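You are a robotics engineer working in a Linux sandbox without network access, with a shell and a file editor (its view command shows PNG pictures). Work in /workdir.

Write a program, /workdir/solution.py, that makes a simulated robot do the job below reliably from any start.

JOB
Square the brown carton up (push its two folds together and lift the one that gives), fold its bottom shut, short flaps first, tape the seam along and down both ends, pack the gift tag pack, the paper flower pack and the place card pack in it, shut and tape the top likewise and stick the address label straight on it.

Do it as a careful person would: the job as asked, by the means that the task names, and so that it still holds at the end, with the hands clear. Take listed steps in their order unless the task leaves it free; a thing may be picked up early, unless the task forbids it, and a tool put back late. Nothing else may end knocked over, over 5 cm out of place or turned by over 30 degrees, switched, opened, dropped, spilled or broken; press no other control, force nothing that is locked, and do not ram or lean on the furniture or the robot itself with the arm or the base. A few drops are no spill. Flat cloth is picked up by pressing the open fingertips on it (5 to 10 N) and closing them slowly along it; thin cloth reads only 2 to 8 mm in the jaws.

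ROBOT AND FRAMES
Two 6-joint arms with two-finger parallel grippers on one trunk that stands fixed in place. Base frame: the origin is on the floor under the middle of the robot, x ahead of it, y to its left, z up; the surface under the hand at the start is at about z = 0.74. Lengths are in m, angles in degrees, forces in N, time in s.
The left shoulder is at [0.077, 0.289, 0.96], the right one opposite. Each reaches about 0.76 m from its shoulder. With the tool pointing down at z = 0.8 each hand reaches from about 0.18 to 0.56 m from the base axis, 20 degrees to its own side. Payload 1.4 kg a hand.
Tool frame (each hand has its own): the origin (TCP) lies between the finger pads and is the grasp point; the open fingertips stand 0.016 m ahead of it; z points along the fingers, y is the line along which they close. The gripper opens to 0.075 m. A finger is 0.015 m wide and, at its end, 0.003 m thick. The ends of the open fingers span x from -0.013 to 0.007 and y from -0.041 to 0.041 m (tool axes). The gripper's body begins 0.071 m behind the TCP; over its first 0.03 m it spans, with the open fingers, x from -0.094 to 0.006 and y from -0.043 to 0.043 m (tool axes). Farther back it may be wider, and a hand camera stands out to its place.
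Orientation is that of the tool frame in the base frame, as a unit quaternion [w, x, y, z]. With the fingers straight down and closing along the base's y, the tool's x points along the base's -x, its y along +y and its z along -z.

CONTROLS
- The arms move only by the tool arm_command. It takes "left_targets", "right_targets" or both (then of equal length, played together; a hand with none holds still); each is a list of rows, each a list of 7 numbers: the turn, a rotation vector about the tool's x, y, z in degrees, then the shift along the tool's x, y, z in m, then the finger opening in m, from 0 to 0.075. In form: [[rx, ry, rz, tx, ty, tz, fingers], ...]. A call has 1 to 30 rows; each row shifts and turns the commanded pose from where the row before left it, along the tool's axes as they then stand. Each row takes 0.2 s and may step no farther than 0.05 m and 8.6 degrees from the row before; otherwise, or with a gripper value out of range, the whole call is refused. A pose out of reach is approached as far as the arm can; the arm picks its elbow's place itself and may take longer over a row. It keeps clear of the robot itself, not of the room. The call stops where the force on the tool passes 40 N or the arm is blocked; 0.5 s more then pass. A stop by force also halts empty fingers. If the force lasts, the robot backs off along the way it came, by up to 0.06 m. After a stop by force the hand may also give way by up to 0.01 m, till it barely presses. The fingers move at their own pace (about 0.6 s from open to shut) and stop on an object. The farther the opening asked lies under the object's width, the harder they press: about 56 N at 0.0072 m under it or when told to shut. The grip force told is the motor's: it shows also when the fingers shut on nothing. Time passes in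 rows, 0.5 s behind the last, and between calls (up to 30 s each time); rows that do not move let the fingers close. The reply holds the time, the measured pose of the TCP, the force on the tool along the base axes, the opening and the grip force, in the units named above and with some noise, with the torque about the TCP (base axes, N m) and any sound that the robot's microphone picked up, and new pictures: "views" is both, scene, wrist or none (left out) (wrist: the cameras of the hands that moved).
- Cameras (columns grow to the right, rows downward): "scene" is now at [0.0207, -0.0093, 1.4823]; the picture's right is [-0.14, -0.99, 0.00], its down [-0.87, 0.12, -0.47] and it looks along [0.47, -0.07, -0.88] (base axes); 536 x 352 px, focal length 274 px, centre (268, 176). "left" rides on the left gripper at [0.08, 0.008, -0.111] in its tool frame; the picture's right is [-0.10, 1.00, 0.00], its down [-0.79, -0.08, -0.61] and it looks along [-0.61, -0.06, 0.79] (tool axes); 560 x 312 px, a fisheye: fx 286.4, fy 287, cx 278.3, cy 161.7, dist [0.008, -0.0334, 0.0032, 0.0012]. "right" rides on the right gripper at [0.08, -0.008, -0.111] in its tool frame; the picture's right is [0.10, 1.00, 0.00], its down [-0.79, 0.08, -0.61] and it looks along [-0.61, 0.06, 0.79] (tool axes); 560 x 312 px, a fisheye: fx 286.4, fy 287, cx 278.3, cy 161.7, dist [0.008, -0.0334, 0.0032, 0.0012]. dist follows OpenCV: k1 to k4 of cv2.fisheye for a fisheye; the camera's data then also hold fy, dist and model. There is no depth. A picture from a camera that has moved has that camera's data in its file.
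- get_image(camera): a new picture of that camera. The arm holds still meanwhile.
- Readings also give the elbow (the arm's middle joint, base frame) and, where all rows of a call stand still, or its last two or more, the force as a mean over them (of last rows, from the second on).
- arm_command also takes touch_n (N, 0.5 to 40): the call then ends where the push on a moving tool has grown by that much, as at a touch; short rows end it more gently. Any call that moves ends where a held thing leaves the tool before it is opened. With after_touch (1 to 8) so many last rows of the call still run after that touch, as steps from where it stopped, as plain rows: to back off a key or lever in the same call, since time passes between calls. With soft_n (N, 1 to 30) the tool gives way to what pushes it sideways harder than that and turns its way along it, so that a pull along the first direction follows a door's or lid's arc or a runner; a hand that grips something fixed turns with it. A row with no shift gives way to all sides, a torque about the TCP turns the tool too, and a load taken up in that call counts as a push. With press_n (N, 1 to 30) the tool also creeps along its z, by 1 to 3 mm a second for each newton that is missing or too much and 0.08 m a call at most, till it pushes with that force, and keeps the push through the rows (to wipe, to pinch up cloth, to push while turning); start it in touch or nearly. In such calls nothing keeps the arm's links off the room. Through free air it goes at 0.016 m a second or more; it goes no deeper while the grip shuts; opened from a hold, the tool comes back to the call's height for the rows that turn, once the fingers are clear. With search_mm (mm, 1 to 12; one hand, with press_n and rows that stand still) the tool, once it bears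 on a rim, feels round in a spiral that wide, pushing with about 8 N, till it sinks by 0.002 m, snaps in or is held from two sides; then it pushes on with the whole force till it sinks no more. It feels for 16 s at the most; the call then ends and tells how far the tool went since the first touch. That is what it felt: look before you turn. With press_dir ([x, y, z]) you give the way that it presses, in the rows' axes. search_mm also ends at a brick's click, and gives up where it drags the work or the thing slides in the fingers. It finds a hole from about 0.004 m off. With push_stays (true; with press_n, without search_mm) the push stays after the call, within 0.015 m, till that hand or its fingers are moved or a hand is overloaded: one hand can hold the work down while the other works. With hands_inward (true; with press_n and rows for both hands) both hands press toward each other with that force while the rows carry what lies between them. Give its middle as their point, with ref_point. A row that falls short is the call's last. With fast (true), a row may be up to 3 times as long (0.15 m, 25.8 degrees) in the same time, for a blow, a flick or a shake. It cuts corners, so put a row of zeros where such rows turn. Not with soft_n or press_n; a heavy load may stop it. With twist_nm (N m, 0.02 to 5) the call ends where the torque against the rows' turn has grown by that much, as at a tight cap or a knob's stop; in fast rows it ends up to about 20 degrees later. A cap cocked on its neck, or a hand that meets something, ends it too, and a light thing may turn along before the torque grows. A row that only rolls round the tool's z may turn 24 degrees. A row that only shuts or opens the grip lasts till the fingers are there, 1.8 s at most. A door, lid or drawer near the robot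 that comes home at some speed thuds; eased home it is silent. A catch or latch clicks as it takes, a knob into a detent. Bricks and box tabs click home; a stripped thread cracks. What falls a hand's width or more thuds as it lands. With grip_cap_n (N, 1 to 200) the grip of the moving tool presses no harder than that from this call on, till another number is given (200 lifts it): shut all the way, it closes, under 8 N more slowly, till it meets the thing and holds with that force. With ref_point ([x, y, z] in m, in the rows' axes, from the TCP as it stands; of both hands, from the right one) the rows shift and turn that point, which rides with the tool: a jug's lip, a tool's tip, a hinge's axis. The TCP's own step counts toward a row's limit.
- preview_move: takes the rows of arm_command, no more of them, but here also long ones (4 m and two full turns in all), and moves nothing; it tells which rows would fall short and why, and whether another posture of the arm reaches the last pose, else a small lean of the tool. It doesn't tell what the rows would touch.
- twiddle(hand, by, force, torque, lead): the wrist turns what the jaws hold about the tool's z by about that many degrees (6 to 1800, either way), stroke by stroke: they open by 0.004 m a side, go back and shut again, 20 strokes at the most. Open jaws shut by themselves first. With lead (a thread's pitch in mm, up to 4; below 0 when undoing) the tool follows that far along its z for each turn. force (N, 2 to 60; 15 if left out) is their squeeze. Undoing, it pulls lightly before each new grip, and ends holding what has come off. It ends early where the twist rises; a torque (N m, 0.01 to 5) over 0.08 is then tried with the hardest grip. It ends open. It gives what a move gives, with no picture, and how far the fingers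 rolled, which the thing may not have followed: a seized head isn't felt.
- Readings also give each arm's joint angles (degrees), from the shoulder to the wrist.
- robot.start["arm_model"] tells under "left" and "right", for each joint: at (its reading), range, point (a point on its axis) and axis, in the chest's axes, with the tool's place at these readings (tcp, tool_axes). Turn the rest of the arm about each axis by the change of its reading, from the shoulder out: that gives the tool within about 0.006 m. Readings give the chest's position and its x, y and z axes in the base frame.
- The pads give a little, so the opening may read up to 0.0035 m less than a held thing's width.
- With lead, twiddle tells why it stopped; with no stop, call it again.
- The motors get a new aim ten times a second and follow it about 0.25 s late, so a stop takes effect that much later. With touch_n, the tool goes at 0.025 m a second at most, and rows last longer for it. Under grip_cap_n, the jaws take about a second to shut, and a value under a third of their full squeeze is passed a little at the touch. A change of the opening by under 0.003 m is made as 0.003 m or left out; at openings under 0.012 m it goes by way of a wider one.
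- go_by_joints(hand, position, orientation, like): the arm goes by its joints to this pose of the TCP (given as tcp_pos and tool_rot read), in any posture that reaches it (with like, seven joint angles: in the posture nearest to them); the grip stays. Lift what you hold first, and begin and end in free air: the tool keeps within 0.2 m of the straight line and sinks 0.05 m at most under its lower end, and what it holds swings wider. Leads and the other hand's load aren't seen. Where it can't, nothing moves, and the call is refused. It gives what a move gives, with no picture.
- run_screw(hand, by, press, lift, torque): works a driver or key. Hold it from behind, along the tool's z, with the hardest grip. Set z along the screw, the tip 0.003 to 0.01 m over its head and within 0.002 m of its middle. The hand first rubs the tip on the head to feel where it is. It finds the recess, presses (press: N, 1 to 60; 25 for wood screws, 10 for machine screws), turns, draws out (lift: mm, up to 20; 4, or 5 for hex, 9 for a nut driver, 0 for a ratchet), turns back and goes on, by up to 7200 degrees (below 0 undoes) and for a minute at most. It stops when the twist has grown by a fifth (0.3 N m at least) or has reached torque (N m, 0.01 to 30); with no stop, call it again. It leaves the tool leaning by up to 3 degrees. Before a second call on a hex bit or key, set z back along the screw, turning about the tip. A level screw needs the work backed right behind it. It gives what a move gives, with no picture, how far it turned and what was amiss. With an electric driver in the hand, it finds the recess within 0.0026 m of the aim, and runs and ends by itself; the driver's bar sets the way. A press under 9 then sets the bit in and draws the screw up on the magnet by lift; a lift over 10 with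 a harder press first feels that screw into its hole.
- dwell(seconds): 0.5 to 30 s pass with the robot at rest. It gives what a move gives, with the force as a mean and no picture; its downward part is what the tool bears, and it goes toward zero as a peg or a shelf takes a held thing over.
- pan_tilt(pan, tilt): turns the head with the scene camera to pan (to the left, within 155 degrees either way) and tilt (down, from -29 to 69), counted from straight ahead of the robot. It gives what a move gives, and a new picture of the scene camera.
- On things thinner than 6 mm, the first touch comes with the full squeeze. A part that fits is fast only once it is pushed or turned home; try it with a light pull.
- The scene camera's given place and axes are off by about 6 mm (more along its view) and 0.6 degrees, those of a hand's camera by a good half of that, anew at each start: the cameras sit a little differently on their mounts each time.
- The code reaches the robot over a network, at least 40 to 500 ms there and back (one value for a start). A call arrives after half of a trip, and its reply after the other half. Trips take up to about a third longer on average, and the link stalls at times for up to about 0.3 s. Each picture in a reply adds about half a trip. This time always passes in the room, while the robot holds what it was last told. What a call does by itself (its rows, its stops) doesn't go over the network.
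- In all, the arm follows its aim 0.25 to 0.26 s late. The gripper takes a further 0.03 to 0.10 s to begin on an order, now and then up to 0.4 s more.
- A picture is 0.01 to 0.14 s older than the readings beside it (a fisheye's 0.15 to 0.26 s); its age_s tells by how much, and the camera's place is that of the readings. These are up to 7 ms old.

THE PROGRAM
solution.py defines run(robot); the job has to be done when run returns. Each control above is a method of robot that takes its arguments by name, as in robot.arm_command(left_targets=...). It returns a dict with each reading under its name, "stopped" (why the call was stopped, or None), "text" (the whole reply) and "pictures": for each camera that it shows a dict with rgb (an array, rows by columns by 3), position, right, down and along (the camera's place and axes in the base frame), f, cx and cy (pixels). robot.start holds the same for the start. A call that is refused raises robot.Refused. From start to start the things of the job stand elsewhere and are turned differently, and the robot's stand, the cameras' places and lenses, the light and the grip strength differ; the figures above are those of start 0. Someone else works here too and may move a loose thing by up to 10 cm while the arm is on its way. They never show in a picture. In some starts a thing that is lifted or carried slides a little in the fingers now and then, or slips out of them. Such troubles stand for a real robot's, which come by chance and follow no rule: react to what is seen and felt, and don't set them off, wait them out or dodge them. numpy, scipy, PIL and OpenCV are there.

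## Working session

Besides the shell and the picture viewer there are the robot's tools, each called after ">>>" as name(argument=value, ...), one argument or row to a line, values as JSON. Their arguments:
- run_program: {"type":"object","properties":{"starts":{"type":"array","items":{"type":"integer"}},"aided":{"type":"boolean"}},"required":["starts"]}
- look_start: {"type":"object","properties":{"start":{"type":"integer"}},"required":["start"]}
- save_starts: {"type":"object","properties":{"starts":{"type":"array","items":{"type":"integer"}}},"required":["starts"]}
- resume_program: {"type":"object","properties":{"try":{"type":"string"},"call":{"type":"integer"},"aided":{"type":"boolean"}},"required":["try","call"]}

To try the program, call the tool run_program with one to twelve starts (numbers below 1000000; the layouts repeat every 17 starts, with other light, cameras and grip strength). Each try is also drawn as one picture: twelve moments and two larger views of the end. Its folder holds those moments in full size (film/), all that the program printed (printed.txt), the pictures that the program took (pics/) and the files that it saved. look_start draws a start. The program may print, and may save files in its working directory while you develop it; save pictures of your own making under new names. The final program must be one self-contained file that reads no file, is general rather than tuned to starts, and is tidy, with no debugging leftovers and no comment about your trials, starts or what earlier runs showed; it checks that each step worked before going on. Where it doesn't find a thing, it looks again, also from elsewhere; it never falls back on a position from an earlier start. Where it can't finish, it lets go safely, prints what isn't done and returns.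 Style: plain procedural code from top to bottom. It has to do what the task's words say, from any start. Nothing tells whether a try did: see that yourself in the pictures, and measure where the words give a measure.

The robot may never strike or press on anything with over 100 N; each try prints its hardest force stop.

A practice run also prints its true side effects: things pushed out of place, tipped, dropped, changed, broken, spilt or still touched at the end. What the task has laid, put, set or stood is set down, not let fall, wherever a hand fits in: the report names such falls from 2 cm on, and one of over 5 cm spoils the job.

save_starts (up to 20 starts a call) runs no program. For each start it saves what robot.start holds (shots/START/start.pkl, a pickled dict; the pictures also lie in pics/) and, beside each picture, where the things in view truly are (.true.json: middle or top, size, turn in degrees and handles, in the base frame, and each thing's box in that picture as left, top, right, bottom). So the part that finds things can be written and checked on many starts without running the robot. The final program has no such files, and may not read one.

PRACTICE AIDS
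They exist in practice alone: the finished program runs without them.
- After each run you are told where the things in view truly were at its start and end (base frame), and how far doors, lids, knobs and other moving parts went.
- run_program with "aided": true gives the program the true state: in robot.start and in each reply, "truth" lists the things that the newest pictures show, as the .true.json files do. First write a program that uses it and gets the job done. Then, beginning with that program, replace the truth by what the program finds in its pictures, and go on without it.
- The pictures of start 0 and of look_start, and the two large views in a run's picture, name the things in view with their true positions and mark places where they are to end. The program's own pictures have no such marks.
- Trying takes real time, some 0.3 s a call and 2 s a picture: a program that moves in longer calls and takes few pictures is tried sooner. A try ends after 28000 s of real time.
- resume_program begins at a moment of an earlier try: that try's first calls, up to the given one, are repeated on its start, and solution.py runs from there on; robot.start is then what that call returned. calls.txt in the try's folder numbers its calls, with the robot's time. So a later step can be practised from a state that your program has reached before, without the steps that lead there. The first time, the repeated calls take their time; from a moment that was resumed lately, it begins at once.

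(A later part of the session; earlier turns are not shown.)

```bash
cd /workdir; ls; ls dev runs | head -120
```

```text
__pycache__
dev
pics
runs
shots
solution.py
start0
dev:
b.sh
cam.py
dq.py
dv.py
e1.py
e2.py
e3.py
e4.py
e5.py
e6.py
e7.py
geo.py
job.py
kin.py
lay.py
lib0.py
mont.py
mot.py
p1.py
p2.py
p3.py
p4.py
p5.py
proxy.py
s1.py
s2.py
s3.py
s4.py
s5.py
sph.py
sv.py
t1.py
t2.py
t3.py
t4.py
t5.py
v.py

runs:
002_start0
003_start0
004_start0
005_start0
006_start0
007_start0
008_start0
009_start0
010_start0
011_start0
012_start0
013_start0
014_start0
015_start0
016_start0
017_start0
018_start0
019_start0
020_start0
021_start1
021_start5
021_start6
021_start7
021_start8
021_start9
022_start0
023_start0
024_start0
025_start0
026_start0
027_start0
028_start0
029_start0
030_start0
031_start0
032_start0
033_start0
034_start0
035_start0
036_start0
037_start0
038_start0
039_start0
040_start0
041_start0
042_start0
043_start0
044_start0
045_start0
046_start0
```

```bash
cd /workdir/dev; cat kin.py cam.py mot.py
```

```text
import math
import numpy as np
import cv2
from scipy.optimize import minimize
from scipy.spatial.transform import Rotation as Rot

X, Y, Z = np.eye(3)
HANDS = ('left', 'right')
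SIDE = {'left': 1.0, 'right': -1.0}
J_LO = np.array([-140., -80., 24., -87., 8., -115.])
J_HI = np.array([165., 110., 172., 83., 172., 115.])
WRIST = np.array([0.044, 0, 0.1665])
TABLE = 0.74


def vec(*v):
    return np.array(v, float)


def unit(v):
    v = np.asarray(v, float)
    return v / np.linalg.norm(v)


def rot(axis, deg):
    return Rot.from_rotvec(unit(axis) * math.radians(deg)).as_matrix()


def rotvec(R):
    return np.degrees(Rot.from_matrix(R).as_rotvec())


def quat_to_mat(q):
    return Rot.from_quat([q[1], q[2], q[3], q[0]]).as_matrix()


def mat_to_quat(R):
    q = Rot.from_matrix(R).as_quat()
    return [float(q[3]), float(q[0]), float(q[1]), float(q[2])]


def frame(z, x):
    z = unit(z)
    x = np.asarray(x, float)
    x = unit(x - z * (x @ z))
    return np.column_stack([x, np.cross(z, x), z])


def fk(h, q, links=False):
    s = SIDE[h]
    az = -s * q[0]
    A = rot(Z, az)
    base = vec(0.06, 0.3 * s, 0.96)
    sh = base + A @ vec(0.02, 0, 0)
    R2 = A @ rot(Y, q[1])
    el = sh + R2 @ vec(0, 0, 0.264)
    R3 = R2 @ rot(Y, q[2])
    w4 = el + R3 @ vec(-0.06, 0, 0.245)
    R4 = R3 @ rot(Y, q[3])
    w5 = w4 + R4 @ vec(0, 0, 0.074)
    R5 = R4 @ rot(X, -s * (q[4] - 90))
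    R = R5 @ rot(Z, -s * q[5])
    p = w5 + R @ vec(0.044, 0, 0.1665)
    if links:
        return p, R, [sh, el, w4, w5]
    return p, R


def ik(h, p, R):
    """Joint angles, and by how many degrees they stay inside their ranges (below 0: out of reach)."""
    s = SIDE[h]
    w = p - R @ WRIST - (0.06, 0.3 * s, 0.96)
    az = math.atan2(w[1], w[0])
    c, n = math.cos(az), math.sin(az)
    x, _, z = R.T @ np.array([[c, -n, 0], [n, c, 0], [0, 0, 1]])
    pitch = (math.atan2(z[0], z[2]) + 1) % (2 * math.pi) - 1
    side = math.asin(max(-1, min(1, -z[1])))
    cp, sp, cs, ss = math.cos(pitch), math.sin(pitch), math.cos(side), math.sin(side)
    roll = math.atan2(x @ (sp * ss, cs, cp * ss), x @ (cp, 0, -sp))
    u, v = math.hypot(w[0], w[1]) - 0.02 - 0.074 * sp, w[2] - 0.074 * cp
    a, b, d = 0.264, math.hypot(0.245, 0.06), math.hypot(u, v)
    bend = math.acos(max(-1, min(1, (d * d - a * a - b * b) / (2 * a * b))))
    q2 = math.atan2(u, v) - math.atan2(b * math.sin(bend), a + b * math.cos(bend))
    q3 = bend + math.atan2(0.06, 0.245)
    q = np.degrees([-s * az, q2, q3, pitch - q2 - q3, math.pi / 2 - s * side, -s * roll])
    return q, min((q - J_LO).min(), (J_HI - q).min()) - max(0.0, d - a - b) * 1000


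def jacobian(h, q):
    p, R = fk(h, q)
    J = np.zeros((6, 6))
    for i in range(6):
        p1, R1 = fk(h, q + np.eye(6)[i] * 0.01)
        J[:3, i] = (p1 - p) / math.radians(0.01)
        J[3:, i] = rotvec(R1 @ R.T) / 0.01
    return J


KP = np.array([320., 350., 280., 12., 12., 12.])


def loaded(h, p, R, f, at=None, f2=None, at2=None):
    """The pose to command so that the hand, held at p and R, pushes with force f at point at."""
    q, _ = ik(h, p, R)
    w = np.zeros(6)
    for g, a in ((f, at), (f2, at2)):
        if g is not None:
            g = np.asarray(g, float)
            w += np.concatenate([g, np.zeros(3) if a is None else np.cross(a - p, g)])
    return fk(h, q + np.degrees(jacobian(h, q).T @ w / KP))


def hand_points(opening):
    """Points on the hand's skin in the tool frame, the ends of the fingers left out."""
    pts = []
    for z in np.arange(-0.01, -0.072, -0.012):
        back, thick = max(z - 0.025, -0.095), 0.003 + 0.26 * (0.016 - z)
        pts += [(x, s * (opening / 2 + thick), z) for x in np.linspace(0.006, back, int(-back / 0.016) + 2) for s in (1, -1)]
    pts += [(x, y, z) for x in np.linspace(-0.095, 0.005, 7) for y in np.linspace(-0.043, 0.043, 6) for z in (-0.07, -0.093)]
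    pts += [(-0.045 + 0.03 * math.cos(a), 0.03 * math.sin(a), z) for a in np.arange(8) * math.pi / 4 for z in np.arange(-0.11, -0.2, -0.02)]
    pts += [(x, 0, -0.122) for x in np.arange(0, 0.07, 0.015)]
    pts += [(x, y, z) for x in (0.07, 0.088, 0.105) for y in (-0.022, 0, 0.022) for z in (-0.104, -0.138)]
    return np.array(pts)


def clearance(pts, boxes):
    """How far each point lies outside the table and the boxes (middle, axes, half sizes)."""
    d = pts[:, 2] - TABLE
    for c, A, half in boxes:
        e = np.abs((pts - c) @ A) - half
        d = np.minimum(d, np.linalg.norm(np.maximum(e, 0), axis=1) + np.minimum(e.max(1), 0))
    return d


def posture(h, tips, wishes, opening=0.0, boxes=(), stiff=(1, 1, 1), room=0.012, margin=10):
    """The turn of the tool, in its own axes, that brings the wished orientations within reach and clear of the boxes."""
    skin = hand_points(opening)

    def cost(v):
        D = Rot.from_rotvec(np.radians(v)).as_matrix()
        total = ((v * stiff) ** 2).sum() * 0.02
        for tip, wish in zip(tips, wishes):
            R = wish @ D
            p = tip - R[:, 2] * 0.016
            w = p - R @ WRIST
            total += max(0, margin - ik(h, p, R)[1]) ** 2 + (1000 * max(0, min(0.2 - w[0], 0.97 - w[2]))) ** 2
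            total += (1000 * max(0, room - clearance(skin @ R.T + p, boxes).min())) ** 2
        return total
    v = minimize(cost, np.zeros(3), method='Nelder-Mead',
                 options=dict(initial_simplex=np.vstack([np.zeros(3), 15 * np.eye(3)]) - 4, xatol=0.5, fatol=0.3, maxfev=150)).x
    return Rot.from_rotvec(np.radians(v)).as_matrix()


def cam_axes(pic):
    return np.column_stack([unit(pic['right']), unit(pic['down']), unit(pic['along'])])


def project(pic, pts):
    """Pixels of points of the base frame."""
    c = (np.asarray(pts, float) - pic['position']) @ cam_axes(pic)
    if pic.get('model') == 'fisheye':
        r = np.hypot(c[..., 0], c[..., 1]) + 1e-12
        th = np.minimum(np.arctan2(r, c[..., 2]), 1.45)
        k = pic['dist']
        t2 = th * th
        s = th * (1 + t2 * (k[0] + t2 * (k[1] + t2 * (k[2] + t2 * k[3])))) / r
        return np.stack([pic['cx'] + pic['f'] * s * c[..., 0], pic['cy'] + pic['fy'] * s * c[..., 1]], -1)
    d = np.maximum(c[..., 2], 1e-3)
    return np.stack([pic['cx'] + pic['f'] * c[..., 0] / d, pic['cy'] + pic['f'] * c[..., 1] / d], -1)


def rays(pic, px):
    """Unit rays of the base frame through pixels."""
    px = np.asarray(px, float)
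    x = (px[..., 0] - pic['cx']) / pic['f']
    y = (px[..., 1] - pic['cy']) / pic.get('fy', pic['f'])
    if pic.get('model') == 'fisheye':
        r = np.hypot(x, y) + 1e-12
        k = pic['dist']
        th = r.copy()
        for _ in range(8):
            t2 = th * th
            th = r / (1 + t2 * (k[0] + t2 * (k[1] + t2 * (k[2] + t2 * k[3]))))
        c = np.stack([np.sin(th) * x / r, np.sin(th) * y / r, np.cos(th)], -1)
    else:
        c = np.stack([x, y, np.ones_like(x)], -1)
        c /= np.linalg.norm(c, axis=-1, keepdims=True)
    return c @ cam_axes(pic).T


def on_plane(pic, px, z):
    d = rays(pic, px)
    return pic['position'] + d * ((z - pic['position'][2]) / d[..., 2])[..., None]

np.set_printoptions(precision=4, suppress=True, linewidth=200)
S = {}
DOWN = frame(-Z, -X)


def init(robot):
    S['robot'] = robot
    S['last'] = robot.start
    S['cmd'] = {h: pose(h) for h in HANDS}
    S['grip'] = {h: float(np.clip(robot.start[h + '_finger_gap'], 0, 0.075)) for h in HANDS}
    for h in HANDS:
        if robot.start[h + '_gripper_force'] > 3:
            S['grip'][h] = 0.0
    S['n'] = 0


def pose(h):
    r = S['last']
    return np.array(r[h + '_tcp_pos'], float), quat_to_mat(r[h + '_tool_rot'])


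def force(h):
    return np.array(S['last'][h + '_ft_force'])


def gap(h):
    return S['last'][h + '_finger_gap']


def go(left=None, right=None, step=0.035, turn=8.0, hold=0, tag='', **kw):
    """left, right: a waypoint (p, R, g) or a list of them; None in a waypoint keeps the value."""
    ways = {h: (w if isinstance(w, list) else [w]) for h, w in (('left', left), ('right', right)) if w is not None}
    count = max(len(w) for w in ways.values())
    cur = {h: (S['cmd'][h][0], S['cmd'][h][1], S['grip'][h]) for h in ways}
    rows = {h: [] for h in ways}
    worst = {h: (99, None) for h in ways}
    for k in range(count):
        nxt = {}
        n = 1
        for h, w in ways.items():
            t = tuple(w[min(k, len(w) - 1)]) + (None, None)
            nxt[h] = tuple(cur[h][i] if t[i] is None else (np.asarray(t[i], float) if i < 2 else t[i]) for i in range(3))
            n = max(n, math.ceil(np.linalg.norm(nxt[h][0] - cur[h][0]) / step - 1e-6),
                    math.ceil(np.linalg.norm(rotvec(cur[h][1].T @ nxt[h][1])) / turn - 1e-6))
        for h in ways:
            p, R, _ = cur[h]
            dp = (nxt[h][0] - p) / n
            rv = rotvec(R.T @ nxt[h][1]) / n
            for i in range(n):
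                rows[h].append([float(v) for v in (*rv, *(R.T @ dp), nxt[h][2])])
                R = R @ Rot.from_rotvec(np.radians(rv)).as_matrix()
                p = p + dp
                q, m = ik(h, p, R)
                if m < worst[h][0]:
                    worst[h] = (m, q.round(0))
        cur = nxt
    for h in ways:
        rows[h] += [[0.0] * 6 + [float(cur[h][2])]] * hold
        if worst[h][0] < 0:
            print('   !! reach', h, round(worst[h][0], 1), worst[h][1])
    total = len(next(iter(rows.values())))
    views = kw.pop('views', None)
    for i in range(0, total, 30):
        extra = dict(kw)
        if views and i + 30 >= total:
            extra['views'] = views
        r = S['robot'].arm_command(**{h + '_targets': rows[h][i:i + 30] for h in ways}, **extra)
        S['last'] = r
        S['n'] += 1
        if r['stopped']:
            break
    odd = [l for l in r['text'].split('\n') if not l.startswith(('t:', 'left_', 'right_', 'chest', 'head', 'left joints', 'right joints', 'pictures'))]
    odd = [l for l in odd if not l.startswith('stops so far')]
    for h in ways:
        S['grip'][h] = cur[h][2]
        pm, Rm = pose(h)
        S['cmd'][h] = (pm, Rm) if r['stopped'] or 'short' in r['text'] or 'press_n' in kw or 'soft_n' in kw else cur[h][:2]
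        S.get("quiet") or print("#%d t%.0f" % (S["n"], r["t"]), tag, h[0], pm.round(3), 'e', ((pm - cur[h][0]) * 1000).round(0), rotvec(Rm @ cur[h][1].T).round(0), 'F', r[h + '_ft_force'], 'g', r[h + '_finger_gap'], r[h + '_gripper_force'])
    log('go', tag, {h: cur[h] for h in ways}, r)
    if odd:
        print('    ', ' | '.join(odd)[:400])
    return r


def shot(cam):
    r = S['robot'].get_image(camera=cam)
    S['n'] += 1
    print('#%d' % S['n'], 'pic', cam)
    S['pic'] = r
    log('pic', cam, None, r)
    return r


def log(kind, tag, cmd, r):
    import pickle
    with open('log.pkl', 'ab') as f:
        pickle.dump((S['n'], kind, tag, cmd, {k: v for k, v in r.items() if k != 'pictures'}, {c: {a: b for a, b in p.items() if a != 'rgb'} for c, p in r.get('pictures', {}).items()}), f)


def tipat(p, R):
    return np.asarray(p, float) - R[:, 2] * 0.016


def push(h, tip, R, f, g=None):
    return (*loaded(h, tipat(tip, R), R, f, np.asarray(tip, float)), g)


def truth(r=None, only=''):
    r = r or S.get('pic')
    out = []
    for t in r.get('truth', []):
        if only in t['name']:
            n = t['name'].replace('brown carton', 'C').replace(' flap', '').replace('bottom', 'B').replace('top', 'T')
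            if 'now' in t:
                out.append('%s %.1f' % (n, t['now']))
            elif 'centre' in t and (only or 'pack' not in n and 'feeder' not in n and 'leaflet' not in n):
                out.append('%s %s y%.0f t%s' % (n, t['centre'], t['yaw'], t['tilt']))
            elif 'top' in t:
                out.append('%s %s' % (n, t['top']))
    print('     T:', '; '.join(out))


CAM_P = {'left': vec(0.08, 0.008, -0.111), 'right': vec(0.08, -0.008, -0.111)}


def look_pose(h, cam, target, off=20):
    """Tool pose that puts the camera at cam, with target off degrees above the picture's middle."""
    d = unit(np.asarray(target) - cam)
    a = math.radians(37.6 - off)
    dt = vec(-math.sin(a), 0, math.cos(a))
    best = None
    for k in range(0, 360, 10):
        F = frame(d, rot(d, k) @ np.cross(d, vec(0.3, 0.5, 0.8)))
        R = F @ frame(dt, X).T
        p = cam - R @ CAM_P[h]
        q, m = ik(h, p, R)
        low = min((p + R @ vec(x, y, z))[2] for x, y, z in [(0, .04, .016), (0, -.04, .016), (-.094, .045, -.07), (-.094, -.045, -.07)])
        sc = min(m, 15) + min(low - 0.82, 0) * 300 - abs(q[5]) * 0.02
        if best is None or sc > best[0]:
            best = (sc, p, R, m, low)
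    print('look', best[1], best[3], best[4])
    return best[1], best[2]


def jway(h, p, R, g=None, via=()):
    """Waypoints that lead to a pose along a straight line in joint space."""
    qs = [ik(h, *S['cmd'][h])[0]] + [np.array(v, float) for v in via] + [ik(h, p, R)[0]]
    out = []
    for a, b in zip(qs, qs[1:]):
        n = max(1, math.ceil(np.abs(b - a).max() / 6))
        out += [(*fk(h, a + (b - a) * (i + 1) / n), g) for i in range(n)]
    return out


GP = vec(-0.195, 0.033, -0.007)
GR = frame(-Z, X)


def gun_axes(u, e):
    e = math.radians(e)
    gx = -(u * math.cos(e) + Z * math.sin(e))
    gy = -u * math.sin(e) + Z * math.cos(e)
    return np.column_stack([gx, gy, np.cross(gx, gy)])


def gun_way(o, G, f=(0, 0, 0)):
    o = np.asarray(o, float)
    return (*loaded('right', o + G @ GP, G @ GR, f, o, [0, 0, 4.0], o + G @ vec(-0.11, 0.04, 0)), 0.0)


def gun_read():
    p, R = pose('right')
    G = R @ GR.T
    return p - G @ GP, G


def heard(r):
    return [w.strip() for l in r['text'].split('\n') if l.startswith('heard:') for w in l[6:].split(',')]
```

```bash
cd /workdir/dev; cat job.py; cat p5.py; cat b.sh; cat proxy.py; cat v.py
```

```text
def tru(r=None):
    r = r or shot('scene')
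    T = {t['name']: t for t in r['truth']}
    S.setdefault('T', {}).update(T)
    return T


def report(tag=''):
    T = tru()
    a = [t['now'] if 'back' not in n else 180 - t['now'] for n, t in T.items() if n.endswith('wall')]
    fl = ['%s%s %.0f' % (n.split()[2][0], n.split()[3][0].upper(), t['now']) for n, t in T.items() if 'flap' in n]
    c = T.get('brown carton', {})
    print('   ', tag, 'wall', np.round(a[:1], 1), c.get('centre'), c.get('yaw'), c.get('tilt'), 'in', T.get('brown carton inside', {}).get('top'), ' '.join(sorted(fl, key=lambda s: s[1] + s[0])),
          [t for n, t in T.items() if 'tape' in n and 'gun' not in n])
    return T


PARK_G = rot(Z, 35)
PARK_O = vec(0.36, -0.58, 0.769) - PARK_G @ vec(-0.2, 0.033, 0)


def park_gun():
    t = S['T']['blue tape gun']
    G = rot(Z, t['yaw'])
    o = np.array(t['centre']) + G @ vec(0.141, -0.05, 0)
    hold = vec(-0.213, 0.033, -0.005)
    p0, p1 = o + G @ hold, PARK_O + PARK_G @ hold
    go(right=[(p0 + Z * 0.09, G @ DOWN, 0.06), (p0, G @ DOWN)])
    go(right=(None, None, 0.0), hold=2)
    go(right=[(p0 + Z * 0.035, G @ DOWN), (p1 + Z * 0.035, PARK_G @ DOWN), (p1, PARK_G @ DOWN)], step=0.02)
    go(right=(None, None, 0.06), hold=2)
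    go(right=(p1 + Z * 0.09, None))


def square(over=138, shift=0.055):
    t = S['T']['brown carton']
    W = rot(Z, t['yaw'] + 90)
    a, b = W[:, 0], W[:, 1]
    fold = np.array([*t['centre'][:2], 0]) + b * 0.11

    def at(y, z):
        return fold + b * y + Z * z

    def tilt(d):
        return W @ rot(X, d) @ rot(Y, -20) @ DOWN

    def arc(th, tr, f, shift=0.0, d=0.012):
        an = math.radians(th)
        R = tilt(tr)
        c = at(shift - 0.207 - 0.152 * math.cos(an), 0.744 + 0.152 * math.sin(an))
        return push('right', c + d * R[:, 2] - 0.004 * W @ rot(X, tr) @ Y, R, W @ vec(*f))

    def lf(tl, f, shift=0.0, z=0.745, fz=-6):
        return push('left', at(0.006 + shift, z), tilt(-tl), W @ vec(0, -f, fz))
    RL, RR = tilt(-20), tilt(3)
    go(left=(tipat(at(0.004, 0.80), RL), RL, 0.0), right=(tipat(at(-0.38, 0.82), RR), RR, 0.0))
    go(left=(tipat(at(0.006, 0.75), RL), RL, 0.0), right=(tipat(at(-0.38, 0.75), RR), RR, 0.0), step=0.02)
    go(left=lf(20, 2), right=push('right', at(-0.378, 0.742), RR, [0, 0, -2]), step=0.01)
    go(left=lf(20, 18), right=push('right', at(-0.358, 0.742), RR, W @ vec(0, 22, -1)), step=0.012, turn=4)
    go(left=[lf(20, 18), lf(20, 11), lf(20, 6, fz=-4), lf(20, 3, fz=-2), lf(20, 2, z=0.747, fz=0)],
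       right=[arc(9, 3, [0, 22, -1], 0, 0.008), arc(16, 3, [0, 14, -1]), arc(30, 0, [0, 8, -1]), arc(45, -5, [0, 4, -1]), arc(60, -15, [0, 3, -1])], step=0.012, turn=4)
    go(left=[lf(20, 2, z=0.752, fz=0), lf(22, 2, z=0.76, fz=0)], right=[arc(72, -22, [0, 3, -1]), arc(84, -30, [0, 3, -1])], step=0.012, turn=4)
    report('84')
    go(left=lf(25, 3, -shift, z=0.76, fz=0), right=arc(84, -30, [0, 2, -1], -shift), step=0.012, turn=4)
    report('shifted')
    go(left=lf(35, 1, -shift + 0.002, z=0.756, fz=0), right=arc(98, -40, [0, 3, -8], -shift), step=0.012, turn=4)
    report('98')
    R = tilt(-35)
    go(left=[(tipat(at(0.035 - shift, 0.81), R), R), (tipat(at(0.16, 0.92) - a * 0.05, R), R)])
    go(right=[arc(th, -35, [0, 1, -4], -shift) for th in (115, 128, over)], step=0.012, turn=4)
    S['robot'].dwell(seconds=8)
    report('over')
    go(right=[arc(th, -30, [0, 0, -1], -shift) for th in (120, 105, 90)] + [(tipat(at(-0.25 - shift, 0.91), tilt(-25)), tilt(-25)), (tipat(at(-0.30 - shift, 0.93), tilt(-10)), tilt(-10))], step=0.015, turn=5)
    return report('rest')


def clasp_pose(h, spin):
    s = SIDE[h]
    if h == 'left':
        return rot(Y, spin - 60) @ rot(X, -60) @ rot(Z, -90) @ DOWN
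    return rot(Y, spin - 72) @ rot(X, 50) @ rot(Z, -90) @ DOWN


def turn_over(c0, yaw0, c1, yaw1, way):
    """Takes the carton between both hands by its ends and gives it a quarter turn about its length."""
    s0, s1 = (0, 90) if way > 0 else (90, 0)

    def hands(c, yaw, spin, out, f):
        W = rot(Z, yaw)
        return {h: push(h, c + W @ Y * SIDE[h] * (0.111 + out), W @ clasp_pose(h, spin), W @ Y * -SIDE[h] * f + Z * 0.5 * (f > 0), 0.04) for h in HANDS}

    def run(ways, **kw):
        go(**{h: [w[h] for w in ways] for h in HANDS}, **kw)
    top = 0.897
    w = hands(vec(c0[0], c0[1], 0.93), yaw0, s0, 0.05, 0)
    J = {h: jway(h, *w[h]) for h in HANDS}
    go(**J, turn=8.5, step=0.045)
    run([hands(c0, yaw0, s0, 0.03, 0)])
    run([hands(c0, yaw0, s0, 0.0, 1), hands(c0, yaw0, s0, 0.0, 7)], step=0.01)
    ways = []
    for k in np.linspace(0, 1, 7):
        c = c0 + (c1 - c0) * k
        c[2] = top - 0.015 * (k in (0, 1))
        ways.append(hands(c, yaw0 + (yaw1 - yaw0) * k, s0 + (s1 - s0) * k, 0, 7))
    run(ways + [hands(c1 - Z * 0.004, yaw1, s1, 0, 7)], step=0.015, turn=5)
    report('turned')
    run([hands(c1, yaw1, s1, 0, 0), hands(c1, yaw1, s1, 0.04, 0)], step=0.012)


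def stand_up(c0, yaw0, c1, yaw1):
    """Pinches the upper flap that faces the robot and stands the carton on its far end."""
    def pinch(hinge, yaw, slope, g, out=0.0):
        F = rot(Z, yaw) @ rot(Y, slope)
        z = F @ rot(Z, -10) @ X
        return hinge - F[:, 0] * (0.052 + out), frame(z, np.cross(-F[:, 2], z)), g
    W0, W1 = rot(Z, yaw0), rot(Z, yaw1)
    h0 = vec(*c0[:2], 0.894) + W0 @ vec(-0.0455, 0, 0)
    low = h0 + W0 @ vec(-0.012, 0, -0.022)
    go(right=jway('right', *pinch(low + Z * 0.02, yaw0, 35, 0.07, 0.07)), step=0.045, turn=8.5)
    go(right=[pinch(low, yaw0, 35, 0.07, 0.04), pinch(low, yaw0, 35, 0.07)], step=0.02)
    go(right=pinch(h0, yaw0, 35, 0.0), hold=3, step=0.01)
    report('pinched')
    foot = vec(*c1[:2], TABLE) + W1 @ vec(-0.075, 0, 0)

    def over(t, lift=0.0):
        return foot + W1 @ rot(Y, t) @ vec(-0.167, 0, 0.15) + Z * lift
    mid = (h0 + over(68)) / 2
    go(right=[pinch(vec(mid[0], mid[1], 0.96), (yaw0 + yaw1) / 2, 60, 0.0), pinch(over(68, 0.02), yaw1, 75, 0.0)], step=0.02, turn=6)
    report('hung')
    go(right=[pinch(over(68), yaw1, 75, 0.0), pinch(over(78), yaw1, 76, 0.0), pinch(over(90), yaw1, 76, 0.0)], step=0.012, turn=5)
    report('stood')
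    go(right=pinch(over(90), yaw1, 76, 0.05), hold=2)
    go(right=pinch(over(90), yaw1, 65, 0.05, 0.055), step=0.02)
    report('free')


def short_flaps(c, yaw, rim, over=130, wait=6):
    W = rot(Z, yaw)

    def tip(h, a, r=0.047, out=0.0):
        s = SIDE[h]
        F = W @ rot(X, s * a)
        return vec(*c[:2], rim - 0.004) + W @ Y * s * 0.108 + F @ vec(0, s * (0.004 + out), r)
    R = {}
    for h in HANDS:
        wish = W @ rot(X, -SIDE[h] * 38) @ rot(Z, -SIDE[h] * 90) @ DOWN
        R[h] = wish @ posture(h, [tip(h, 0, out=0.03), tip(h, 60), tip(h, over)], [wish] * 3, stiff=(1, 3, 1))
        print(h, rotvec(wish.T @ R[h]))

    def way(h, *a, **k):
        return tipat(tip(h, *a, **k), R[h]), R[h], 0.0
    go(**{h: jway(h, *way(h, 0, 0.10, 0.04)) for h in HANDS}, step=0.045, turn=8.5)
    go(**{h: [way(h, 0, out=0.03)] for h in HANDS}, step=0.02)
    go(**{h: [way(h, 0)] + [way(h, a) for a in (15, 30, 45)] for h in HANDS}, step=0.01)
    report('45')
    go(**{h: [way(h, a) for a in (60, 75, 90)] for h in HANDS}, step=0.01)
    report('90')
    go(**{h: [way(h, a) for a in (105, 120, over)] for h in HANDS}, step=0.01)
    S['robot'].dwell(seconds=wait)
    report('over')
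    go(**{h: [way(h, a) for a in (110, 90, 70, 50)] + [way(h, 30, 0.11, 0.02)] for h in HANDS}, step=0.015)
    report('rest')


def long_flaps(c, yaw, rim, wait=10):
    W = rot(Z, yaw)
    R = {'left': W @ rot(X, -45) @ rot(Y, -35) @ rot(Z, -90) @ DOWN, 'right': W @ rot(X, 46) @ rot(Y, -4) @ DOWN}

    def way(h, a, fu=0, fv=0, up=0.0):
        s, an = SIDE[h], math.radians(a)
        u = 0.076 * math.sin(an) - 0.025
        v = max(0.076 * math.cos(an) - 0.008, u / max(math.tan(an), 1e-3) + 0.003)
        return push(h, vec(*c[:2], rim + v + up) + W @ vec(s * (0.076 - u), s * 0.035, 0), R[h], W @ vec(-s * fu, 0, -fv), 0.0)

    def run(ways, **kw):
        go(**{h: [way(h, *w) for w in ways] for h in HANDS}, **kw)
    go(**{h: [(S['cmd'][h][0] * (1, 1, 0) + Z * (rim + 0.11), None)] + jway(h, *way(h, 0, up=0.03)) for h in HANDS}, step=0.03)
    run([(0, 0, 0, 0.005), (0, 1, 1), (10, 2.5, 6), (20, 3, 8)], step=0.008)
    report('20')
    run([(32, 3, 8), (45, 2, 7)], step=0.01)
    report('45')
    run([(60, 1, 7), (75, 0.5, 7), (90, 0, 8)], step=0.01)
    S['robot'].dwell(seconds=wait)
    report('90')
    run([(75,), (60,), (50,), (45, 0, 0, 0.04)], step=0.015)
    report('rest')


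def get_gun():
    t = S['T']['blue tape gun']
    G = rot(Z, t['yaw'])
    o = np.array(t['centre']) + G @ vec(0.141, -0.05, 0)
    go(right=jway('right', o + G @ GP + Z * 0.10, G @ GR, 0.06), turn=8.5, step=0.045)
    go(right=(o + G @ GP, G @ GR), step=0.02)
    go(right=(None, None, 0.0), hold=2)
    go(right=gun_way(o + Z * 0.17, G), step=0.03)


def hold_seam(c, yaw, rim, w=0.06, f=12):
    W = rot(Z, yaw)
    R = W @ rot(X, -48) @ rot(Z, -90) @ DOWN
    p = vec(*c[:2], rim) + W @ Y * w
    go(left=[(tipat(p + Z * 0.08, R), R, 0.045)])
    go(left=[push('left', p + Z * 0.04, R, -Z * 2), push('left', p + Z * 0.02, R, -Z * 8), push('left', p + Z * 0.003, R, -Z * f)], step=0.012)


def gun_true():
    T = S['T']
    t = T.get('blue tape gun')
    o, G = gun_read()
    print('      gun read', o.round(3), 'true', t['centre'], 'exp', (o - G @ vec(0.141, -0.05, 0)).round(3), [n for n in T if 'tape' in n])


def sync(h, p, R):
    S['last'] = S['robot'].go_by_joints(hand=h, position=[float(v) for v in p], orientation=mat_to_quat(R))
    S['n'] += 1
    S['cmd'][h] = (np.asarray(p, float), R)


def put_gun(o=PARK_O, G=PARK_G):
    go(right=[gun_way(o + Z * 0.17, G), gun_way(o + Z * 0.03, G)], step=0.04)
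    go(right=[gun_way(o + Z * 0.006, G), (o + G @ GP, G @ GR)], step=0.01)
    go(right=(None, None, 0.06), hold=2)
    go(right=(o + G @ GP + Z * 0.12, G @ GR))


def aim(az, tilt, roll):
    return rot(Z, az) @ rot(Y, -tilt) @ rot(Z, roll - az) @ DOWN


def spin(c0, c1, psi0, psi1, rim, loc, n):
    R = {'left': aim(-45, 50, 0), 'right': aim(42, 34, 0)}

    def way(h, k, out=0.0, up=0.0):
        W = rot(Z, psi0 + (psi1 - psi0) * k)
        return tipat(c0 + (c1 - c0) * k + Z * (rim - 0.02 + up) + W @ (vec(*loc, 0) + vec(*n, 0) * (0.005 + out)) * SIDE[h], R[h]), R[h], 0.0
    go(**{h: jway(h, *way(h, 0, 0.015, 0.045)) for h in HANDS}, step=0.045, turn=8.5)
    go(**{h: [way(h, 0, 0.015), way(h, 0)] + [way(h, k) for k in np.linspace(0, 1, 10)[1:]] + [way(h, 1, 0.015), way(h, 1, 0.02, 0.06)] for h in HANDS}, step=0.02)


def box_true(rim):
    T = report()
    t = T['brown carton']
    return vec(*t['centre'][:2], 0) + rot(Z, t['yaw']) @ Y * (0.0755 if t['centre'][2] > 0.83 else -0.0755), (t['yaw'] + 90 + 90) % 180 - 90


def take_gun(o=PARK_O, G=PARK_G):
    go(right=jway('right', o + G @ GP + Z * 0.10, G @ GR, 0.06), turn=8.5, step=0.045)
    go(right=(o + G @ GP, G @ GR), step=0.02)
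    go(right=(None, None, 0.0), hold=2)
    go(right=gun_way(o + Z * 0.17, G), step=0.03)


def swing(o0, G0, o1, G1, n=8):
    v = np.radians(rotvec(G0.T @ G1))
    return [gun_way(o0 + (o1 - o0) * k, G0 @ Rot.from_rotvec(v * k).as_matrix()) for k in np.linspace(0, 1, n + 1)[1:]]


def settle(h, p, R, g=None):
    q, Q = pose(h)
    d = p - q
    go(**{h: (S['cmd'][h][0] + d, None, g)})


def seam_hand(c, psi, rim, up, f, back=0.0):
    W = rot(Z, psi)
    return push('left', c + W @ Y * 0.07 + Z * (rim + up), W @ rot(X, -48) @ rot(Z, -90) @ DOWN, -Z * f - W @ Y * back, 0.052)


def hold_seam(c, psi, rim):
    go(left=jway('left', *seam_hand(c, psi, rim, 0.08, 0)), step=0.045, turn=8.5)
    go(left=[seam_hand(c, psi, rim, *w) for w in ((0.04, 2), (0.02, 8), (0.003, 13))], step=0.012)


def unhold(c, psi, rim):
    go(left=[seam_hand(c, psi, rim, 0.003, 0), seam_hand(c, psi, rim, 0.07, 0)], step=0.02)


def take_gun(o=PARK_O, G=PARK_G):
    go(right=jway('right', o + G @ GP + Z * 0.10, G @ GR, 0.06), turn=8.5, step=0.045)
    go(right=(o + G @ GP + Z * 0.01, G @ GR), step=0.02)
    settle('right', o + G @ GP, G @ GR)
    go(right=(None, None, 0.0), hold=2)
    go(right=gun_way(o + Z * 0.06, G), step=0.02)


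def put_gun(o0, G0, o=PARK_O, G=PARK_G):
    go(right=swing(o0, G0, o + Z * 0.06, G), step=0.045)
    d = (o - gun_read()[0]) * (1, 1, 0)
    go(right=[gun_way(o + d + Z * 0.006, G), (o + d + G @ GP, G @ GR)], step=0.015)
    go(right=(None, None, 0.06), hold=2)
    go(right=(o + G @ GP + Z * 0.12, G @ GR))


def strip(c, psi, rim, e=96, F=7):
    W = rot(Z, psi); u = W @ Y; n = W @ X
    G = gun_axes(u, e)
    off = vec(0, 0, 0.012)
    def at(s, z): return c + u * s + Z * (rim + z) + off
    def do(*ws, step=0.01, back=0):
        r = go(right=[gun_way(at(s, z), G, f) for s, z, f in ws], left=[seam_hand(c, psi, rim, 0.003, 13, back)], step=step)
        o, _ = gun_read()
        print(ws[-1][:2], 'read s %.3f z %.3f v %.3f' % ((o - c) @ u, o[2] - rim, (o - c) @ n), force('right'), heard(r))
        return (o - c) @ u, o[2] - rim, (o - c) @ n
    N = np.zeros(3)
    go(right=swing(PARK_O + Z * 0.06, PARK_G, at(-0.22, 0.05), G), step=0.045)
    s, z0, v = do((0.0, 0.05, N), step=0.03)
    off -= n * v
    shot('left')
    s, z, v = do((0.0, -0.008, N))
    off[2] = z - 0.0125 - (z0 - 0.05 - off[2])
    print('off', off)
    s, z, v = do((0.0, 0.0125, -Z * F), (0.025, 0.0125, -Z * F))
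    off -= n * v
    shot('left')
    s, z, v = do((-0.05, 0.0125, -Z * F))
    off -= n * v
    s, z1, v = do((-0.11, 0.0125, -Z * F))
    shot('left')
    for k in range(4):
        s, z, v = do((-0.135 - 0.012 * k, 0.0125, -Z * F))
        if z < z1 - 0.012:
            break
    s, z, v = do((-0.14, -0.025, N), step=0.02)
    off -= n * v
    s, z, v = do((-0.1225, -0.025, u * 6), back=6)
    off -= n * v
    do((-0.1225, -0.06, u * 6 - Z), back=6)
    do((-0.1225, -0.01, u * 6 + Z), back=6)
    do((-0.1225, 0.02, u * 6 + Z), back=6)
    do((-0.12, 0.045, N), (-0.23, 0.05, N), step=0.03)
    return at(-0.23, 0.05), G


def half_turn(c1, rim):
    c, psi = box_true(rim)
    spin(c, c1, psi, -102, rim, (-0.075, 0.075), (-1, 0))
    c, psi = box_true(rim)
    spin(c, c1, psi % 180, -5, rim, (0.055, 0.11), (0, 1))
    return box_true(rim)


def run(robot):
    init(robot); S['quiet'] = 1
    rim = 0.907
    c, psi = box_true(rim)
    print(c, psi)
    go(left=(pose('left')[0] + Z * 0.03, None), right=(pose('right')[0] + Z * 0.02, None))
    take_gun()
    hold_seam(c, psi, rim)
    o, G = strip(c, psi, rim)
    put_gun(o, G)
    unhold(c, psi, rim)
    c, psi = half_turn(vec(0.45, -0.18, 0), rim)
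    take_gun()
    hold_seam(c, psi, rim)
    o, G = strip(c, psi, rim)
    put_gun(o, G)
    unhold(c, psi, rim)
    p, R = look_pose('right', vec(0.44, -0.47, 0.99), c + Y * -0.11 + Z * 0.88)
    sync('right', p, R); shot('right'); shot('left'); report()
#!/bin/bash
# b.sh X.py [RUN CALL]
cd /workdir/dev; cat kin.py cam.py mot.py job.py "$1" > ../solution.py
python3 - "$2" "$3" >> ../solution.py <<'PY'
import sys,glob,pickle,base64
if sys.argv[1]:
    run,call=int(sys.argv[1]),int(sys.argv[2])
    f=open(glob.glob('/workdir/runs/%03d_*'%run)[0]+'/state.pkl','rb'); st=None
    while True:
        try: n,s=pickle.load(f)
        except EOFError: break
        if n==call: st=s
    assert st is not None
    print('\nRESUME_CALL=%d\nRESUME=%r'%(call,base64.b64encode(pickle.dumps(st))))
else: print('\nRESUME_CALL=0\nRESUME=None')
PY
cat proxy.py >> ../solution.py; python3 -m py_compile ../solution.py && date


import pickle as _pk, base64 as _b64


class Proxy:
    """Dev only: counts calls and keeps the program's state before each of them."""

    def __init__(self, robot):
        self.r = robot
        self.start = robot.start
        self.n = RESUME_CALL

    def keep(self):
        st = {k: v for k, v in S.items() if k not in ('robot', 'last', 'pic')}
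        with open('state.pkl', 'ab') as f:
            _pk.dump((self.n, st), f)

    def __getattr__(self, name):
        f = getattr(self.r, name)
        if name == 'Refused':
            return f

        def call(**kw):
            self.keep()
            r = f(**kw)
            self.n += 1
            return r
        return call


_init, _run = init, run


def init(robot):
    _init(robot)
    if RESUME:
        S.update(_pk.loads(_b64.b64decode(RESUME)))
    S['n'] = RESUME_CALL


def run(robot):
    p = Proxy(robot)
    try:
        _run(p)
    finally:
        p.keep()
#!/usr/bin/env python3
"""v.py run cols scale sel... ; run = number or 'last'; sel = index into the sorted pictures (after the start's), a:b range, f<k> film; optional @x0,y0,x1,y1"""
import sys, os, glob
from PIL import Image, ImageDraw
run, cols, sc = sys.argv[1], int(sys.argv[2]), float(sys.argv[3])
d = sorted(glob.glob('/workdir/runs/*'))[-1] if run=='last' else glob.glob('/workdir/runs/%03d_*'%int(run))[0]
allp=[f for f in sorted(glob.glob(d+'/pics/*.png')) if not os.path.basename(f).startswith('000_')]
film=sorted(glob.glob(d+'/film/*.png'))
ims=[]
if os.path.exists('/workdir/pics/a.png'): os.remove('/workdir/pics/a.png')
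for s in sys.argv[4:]:
    crop=None
    if '@' in s:
        s,c=s.split('@'); crop=[int(v) for v in c.split(',')]
    src=allp
    if s[0]=='f': src=film; s=s[1:]
    elif s[0] in 'slr':
        src=[f for f in allp if {'s':'scene','l':'left','r':'right'}[s[0]] in os.path.basename(f)]; s=s[1:]
    elif s[0]=='u':
        src=sorted(f for f in glob.glob(d+'/*.png')+glob.glob(d+'/*.jpg') if not f.endswith('film.png')); s=s[1:]
    fs = src[slice(*[int(v) if v else None for v in s.split(':')])] if ':' in s else [src[int(s)]]
    for f in fs:
        im=Image.open(f).convert('RGB')
        if crop: im=im.crop(crop)
        im=im.resize((int(im.width*sc),int(im.height*sc)),Image.LANCZOS)
        n=os.path.basename(f)[:-4]
        dr=ImageDraw.Draw(im); dr.rectangle([0,0,6*len(n)+4,12],fill=(0,0,0)); dr.text((2,0),n,fill=(255,255,0))
        ims.append(im)
w=max(i.width for i in ims); h=max(i.height for i in ims)
rows=(len(ims)+cols-1)//cols
M=Image.new('RGB',(w*min(cols,len(ims)),h*rows))
for k,im in enumerate(ims): M.paste(im,((k%cols)*w,(k//cols)*h))
M.save('/workdir/pics/a.png'); print(d,len(allp),M.size)
```

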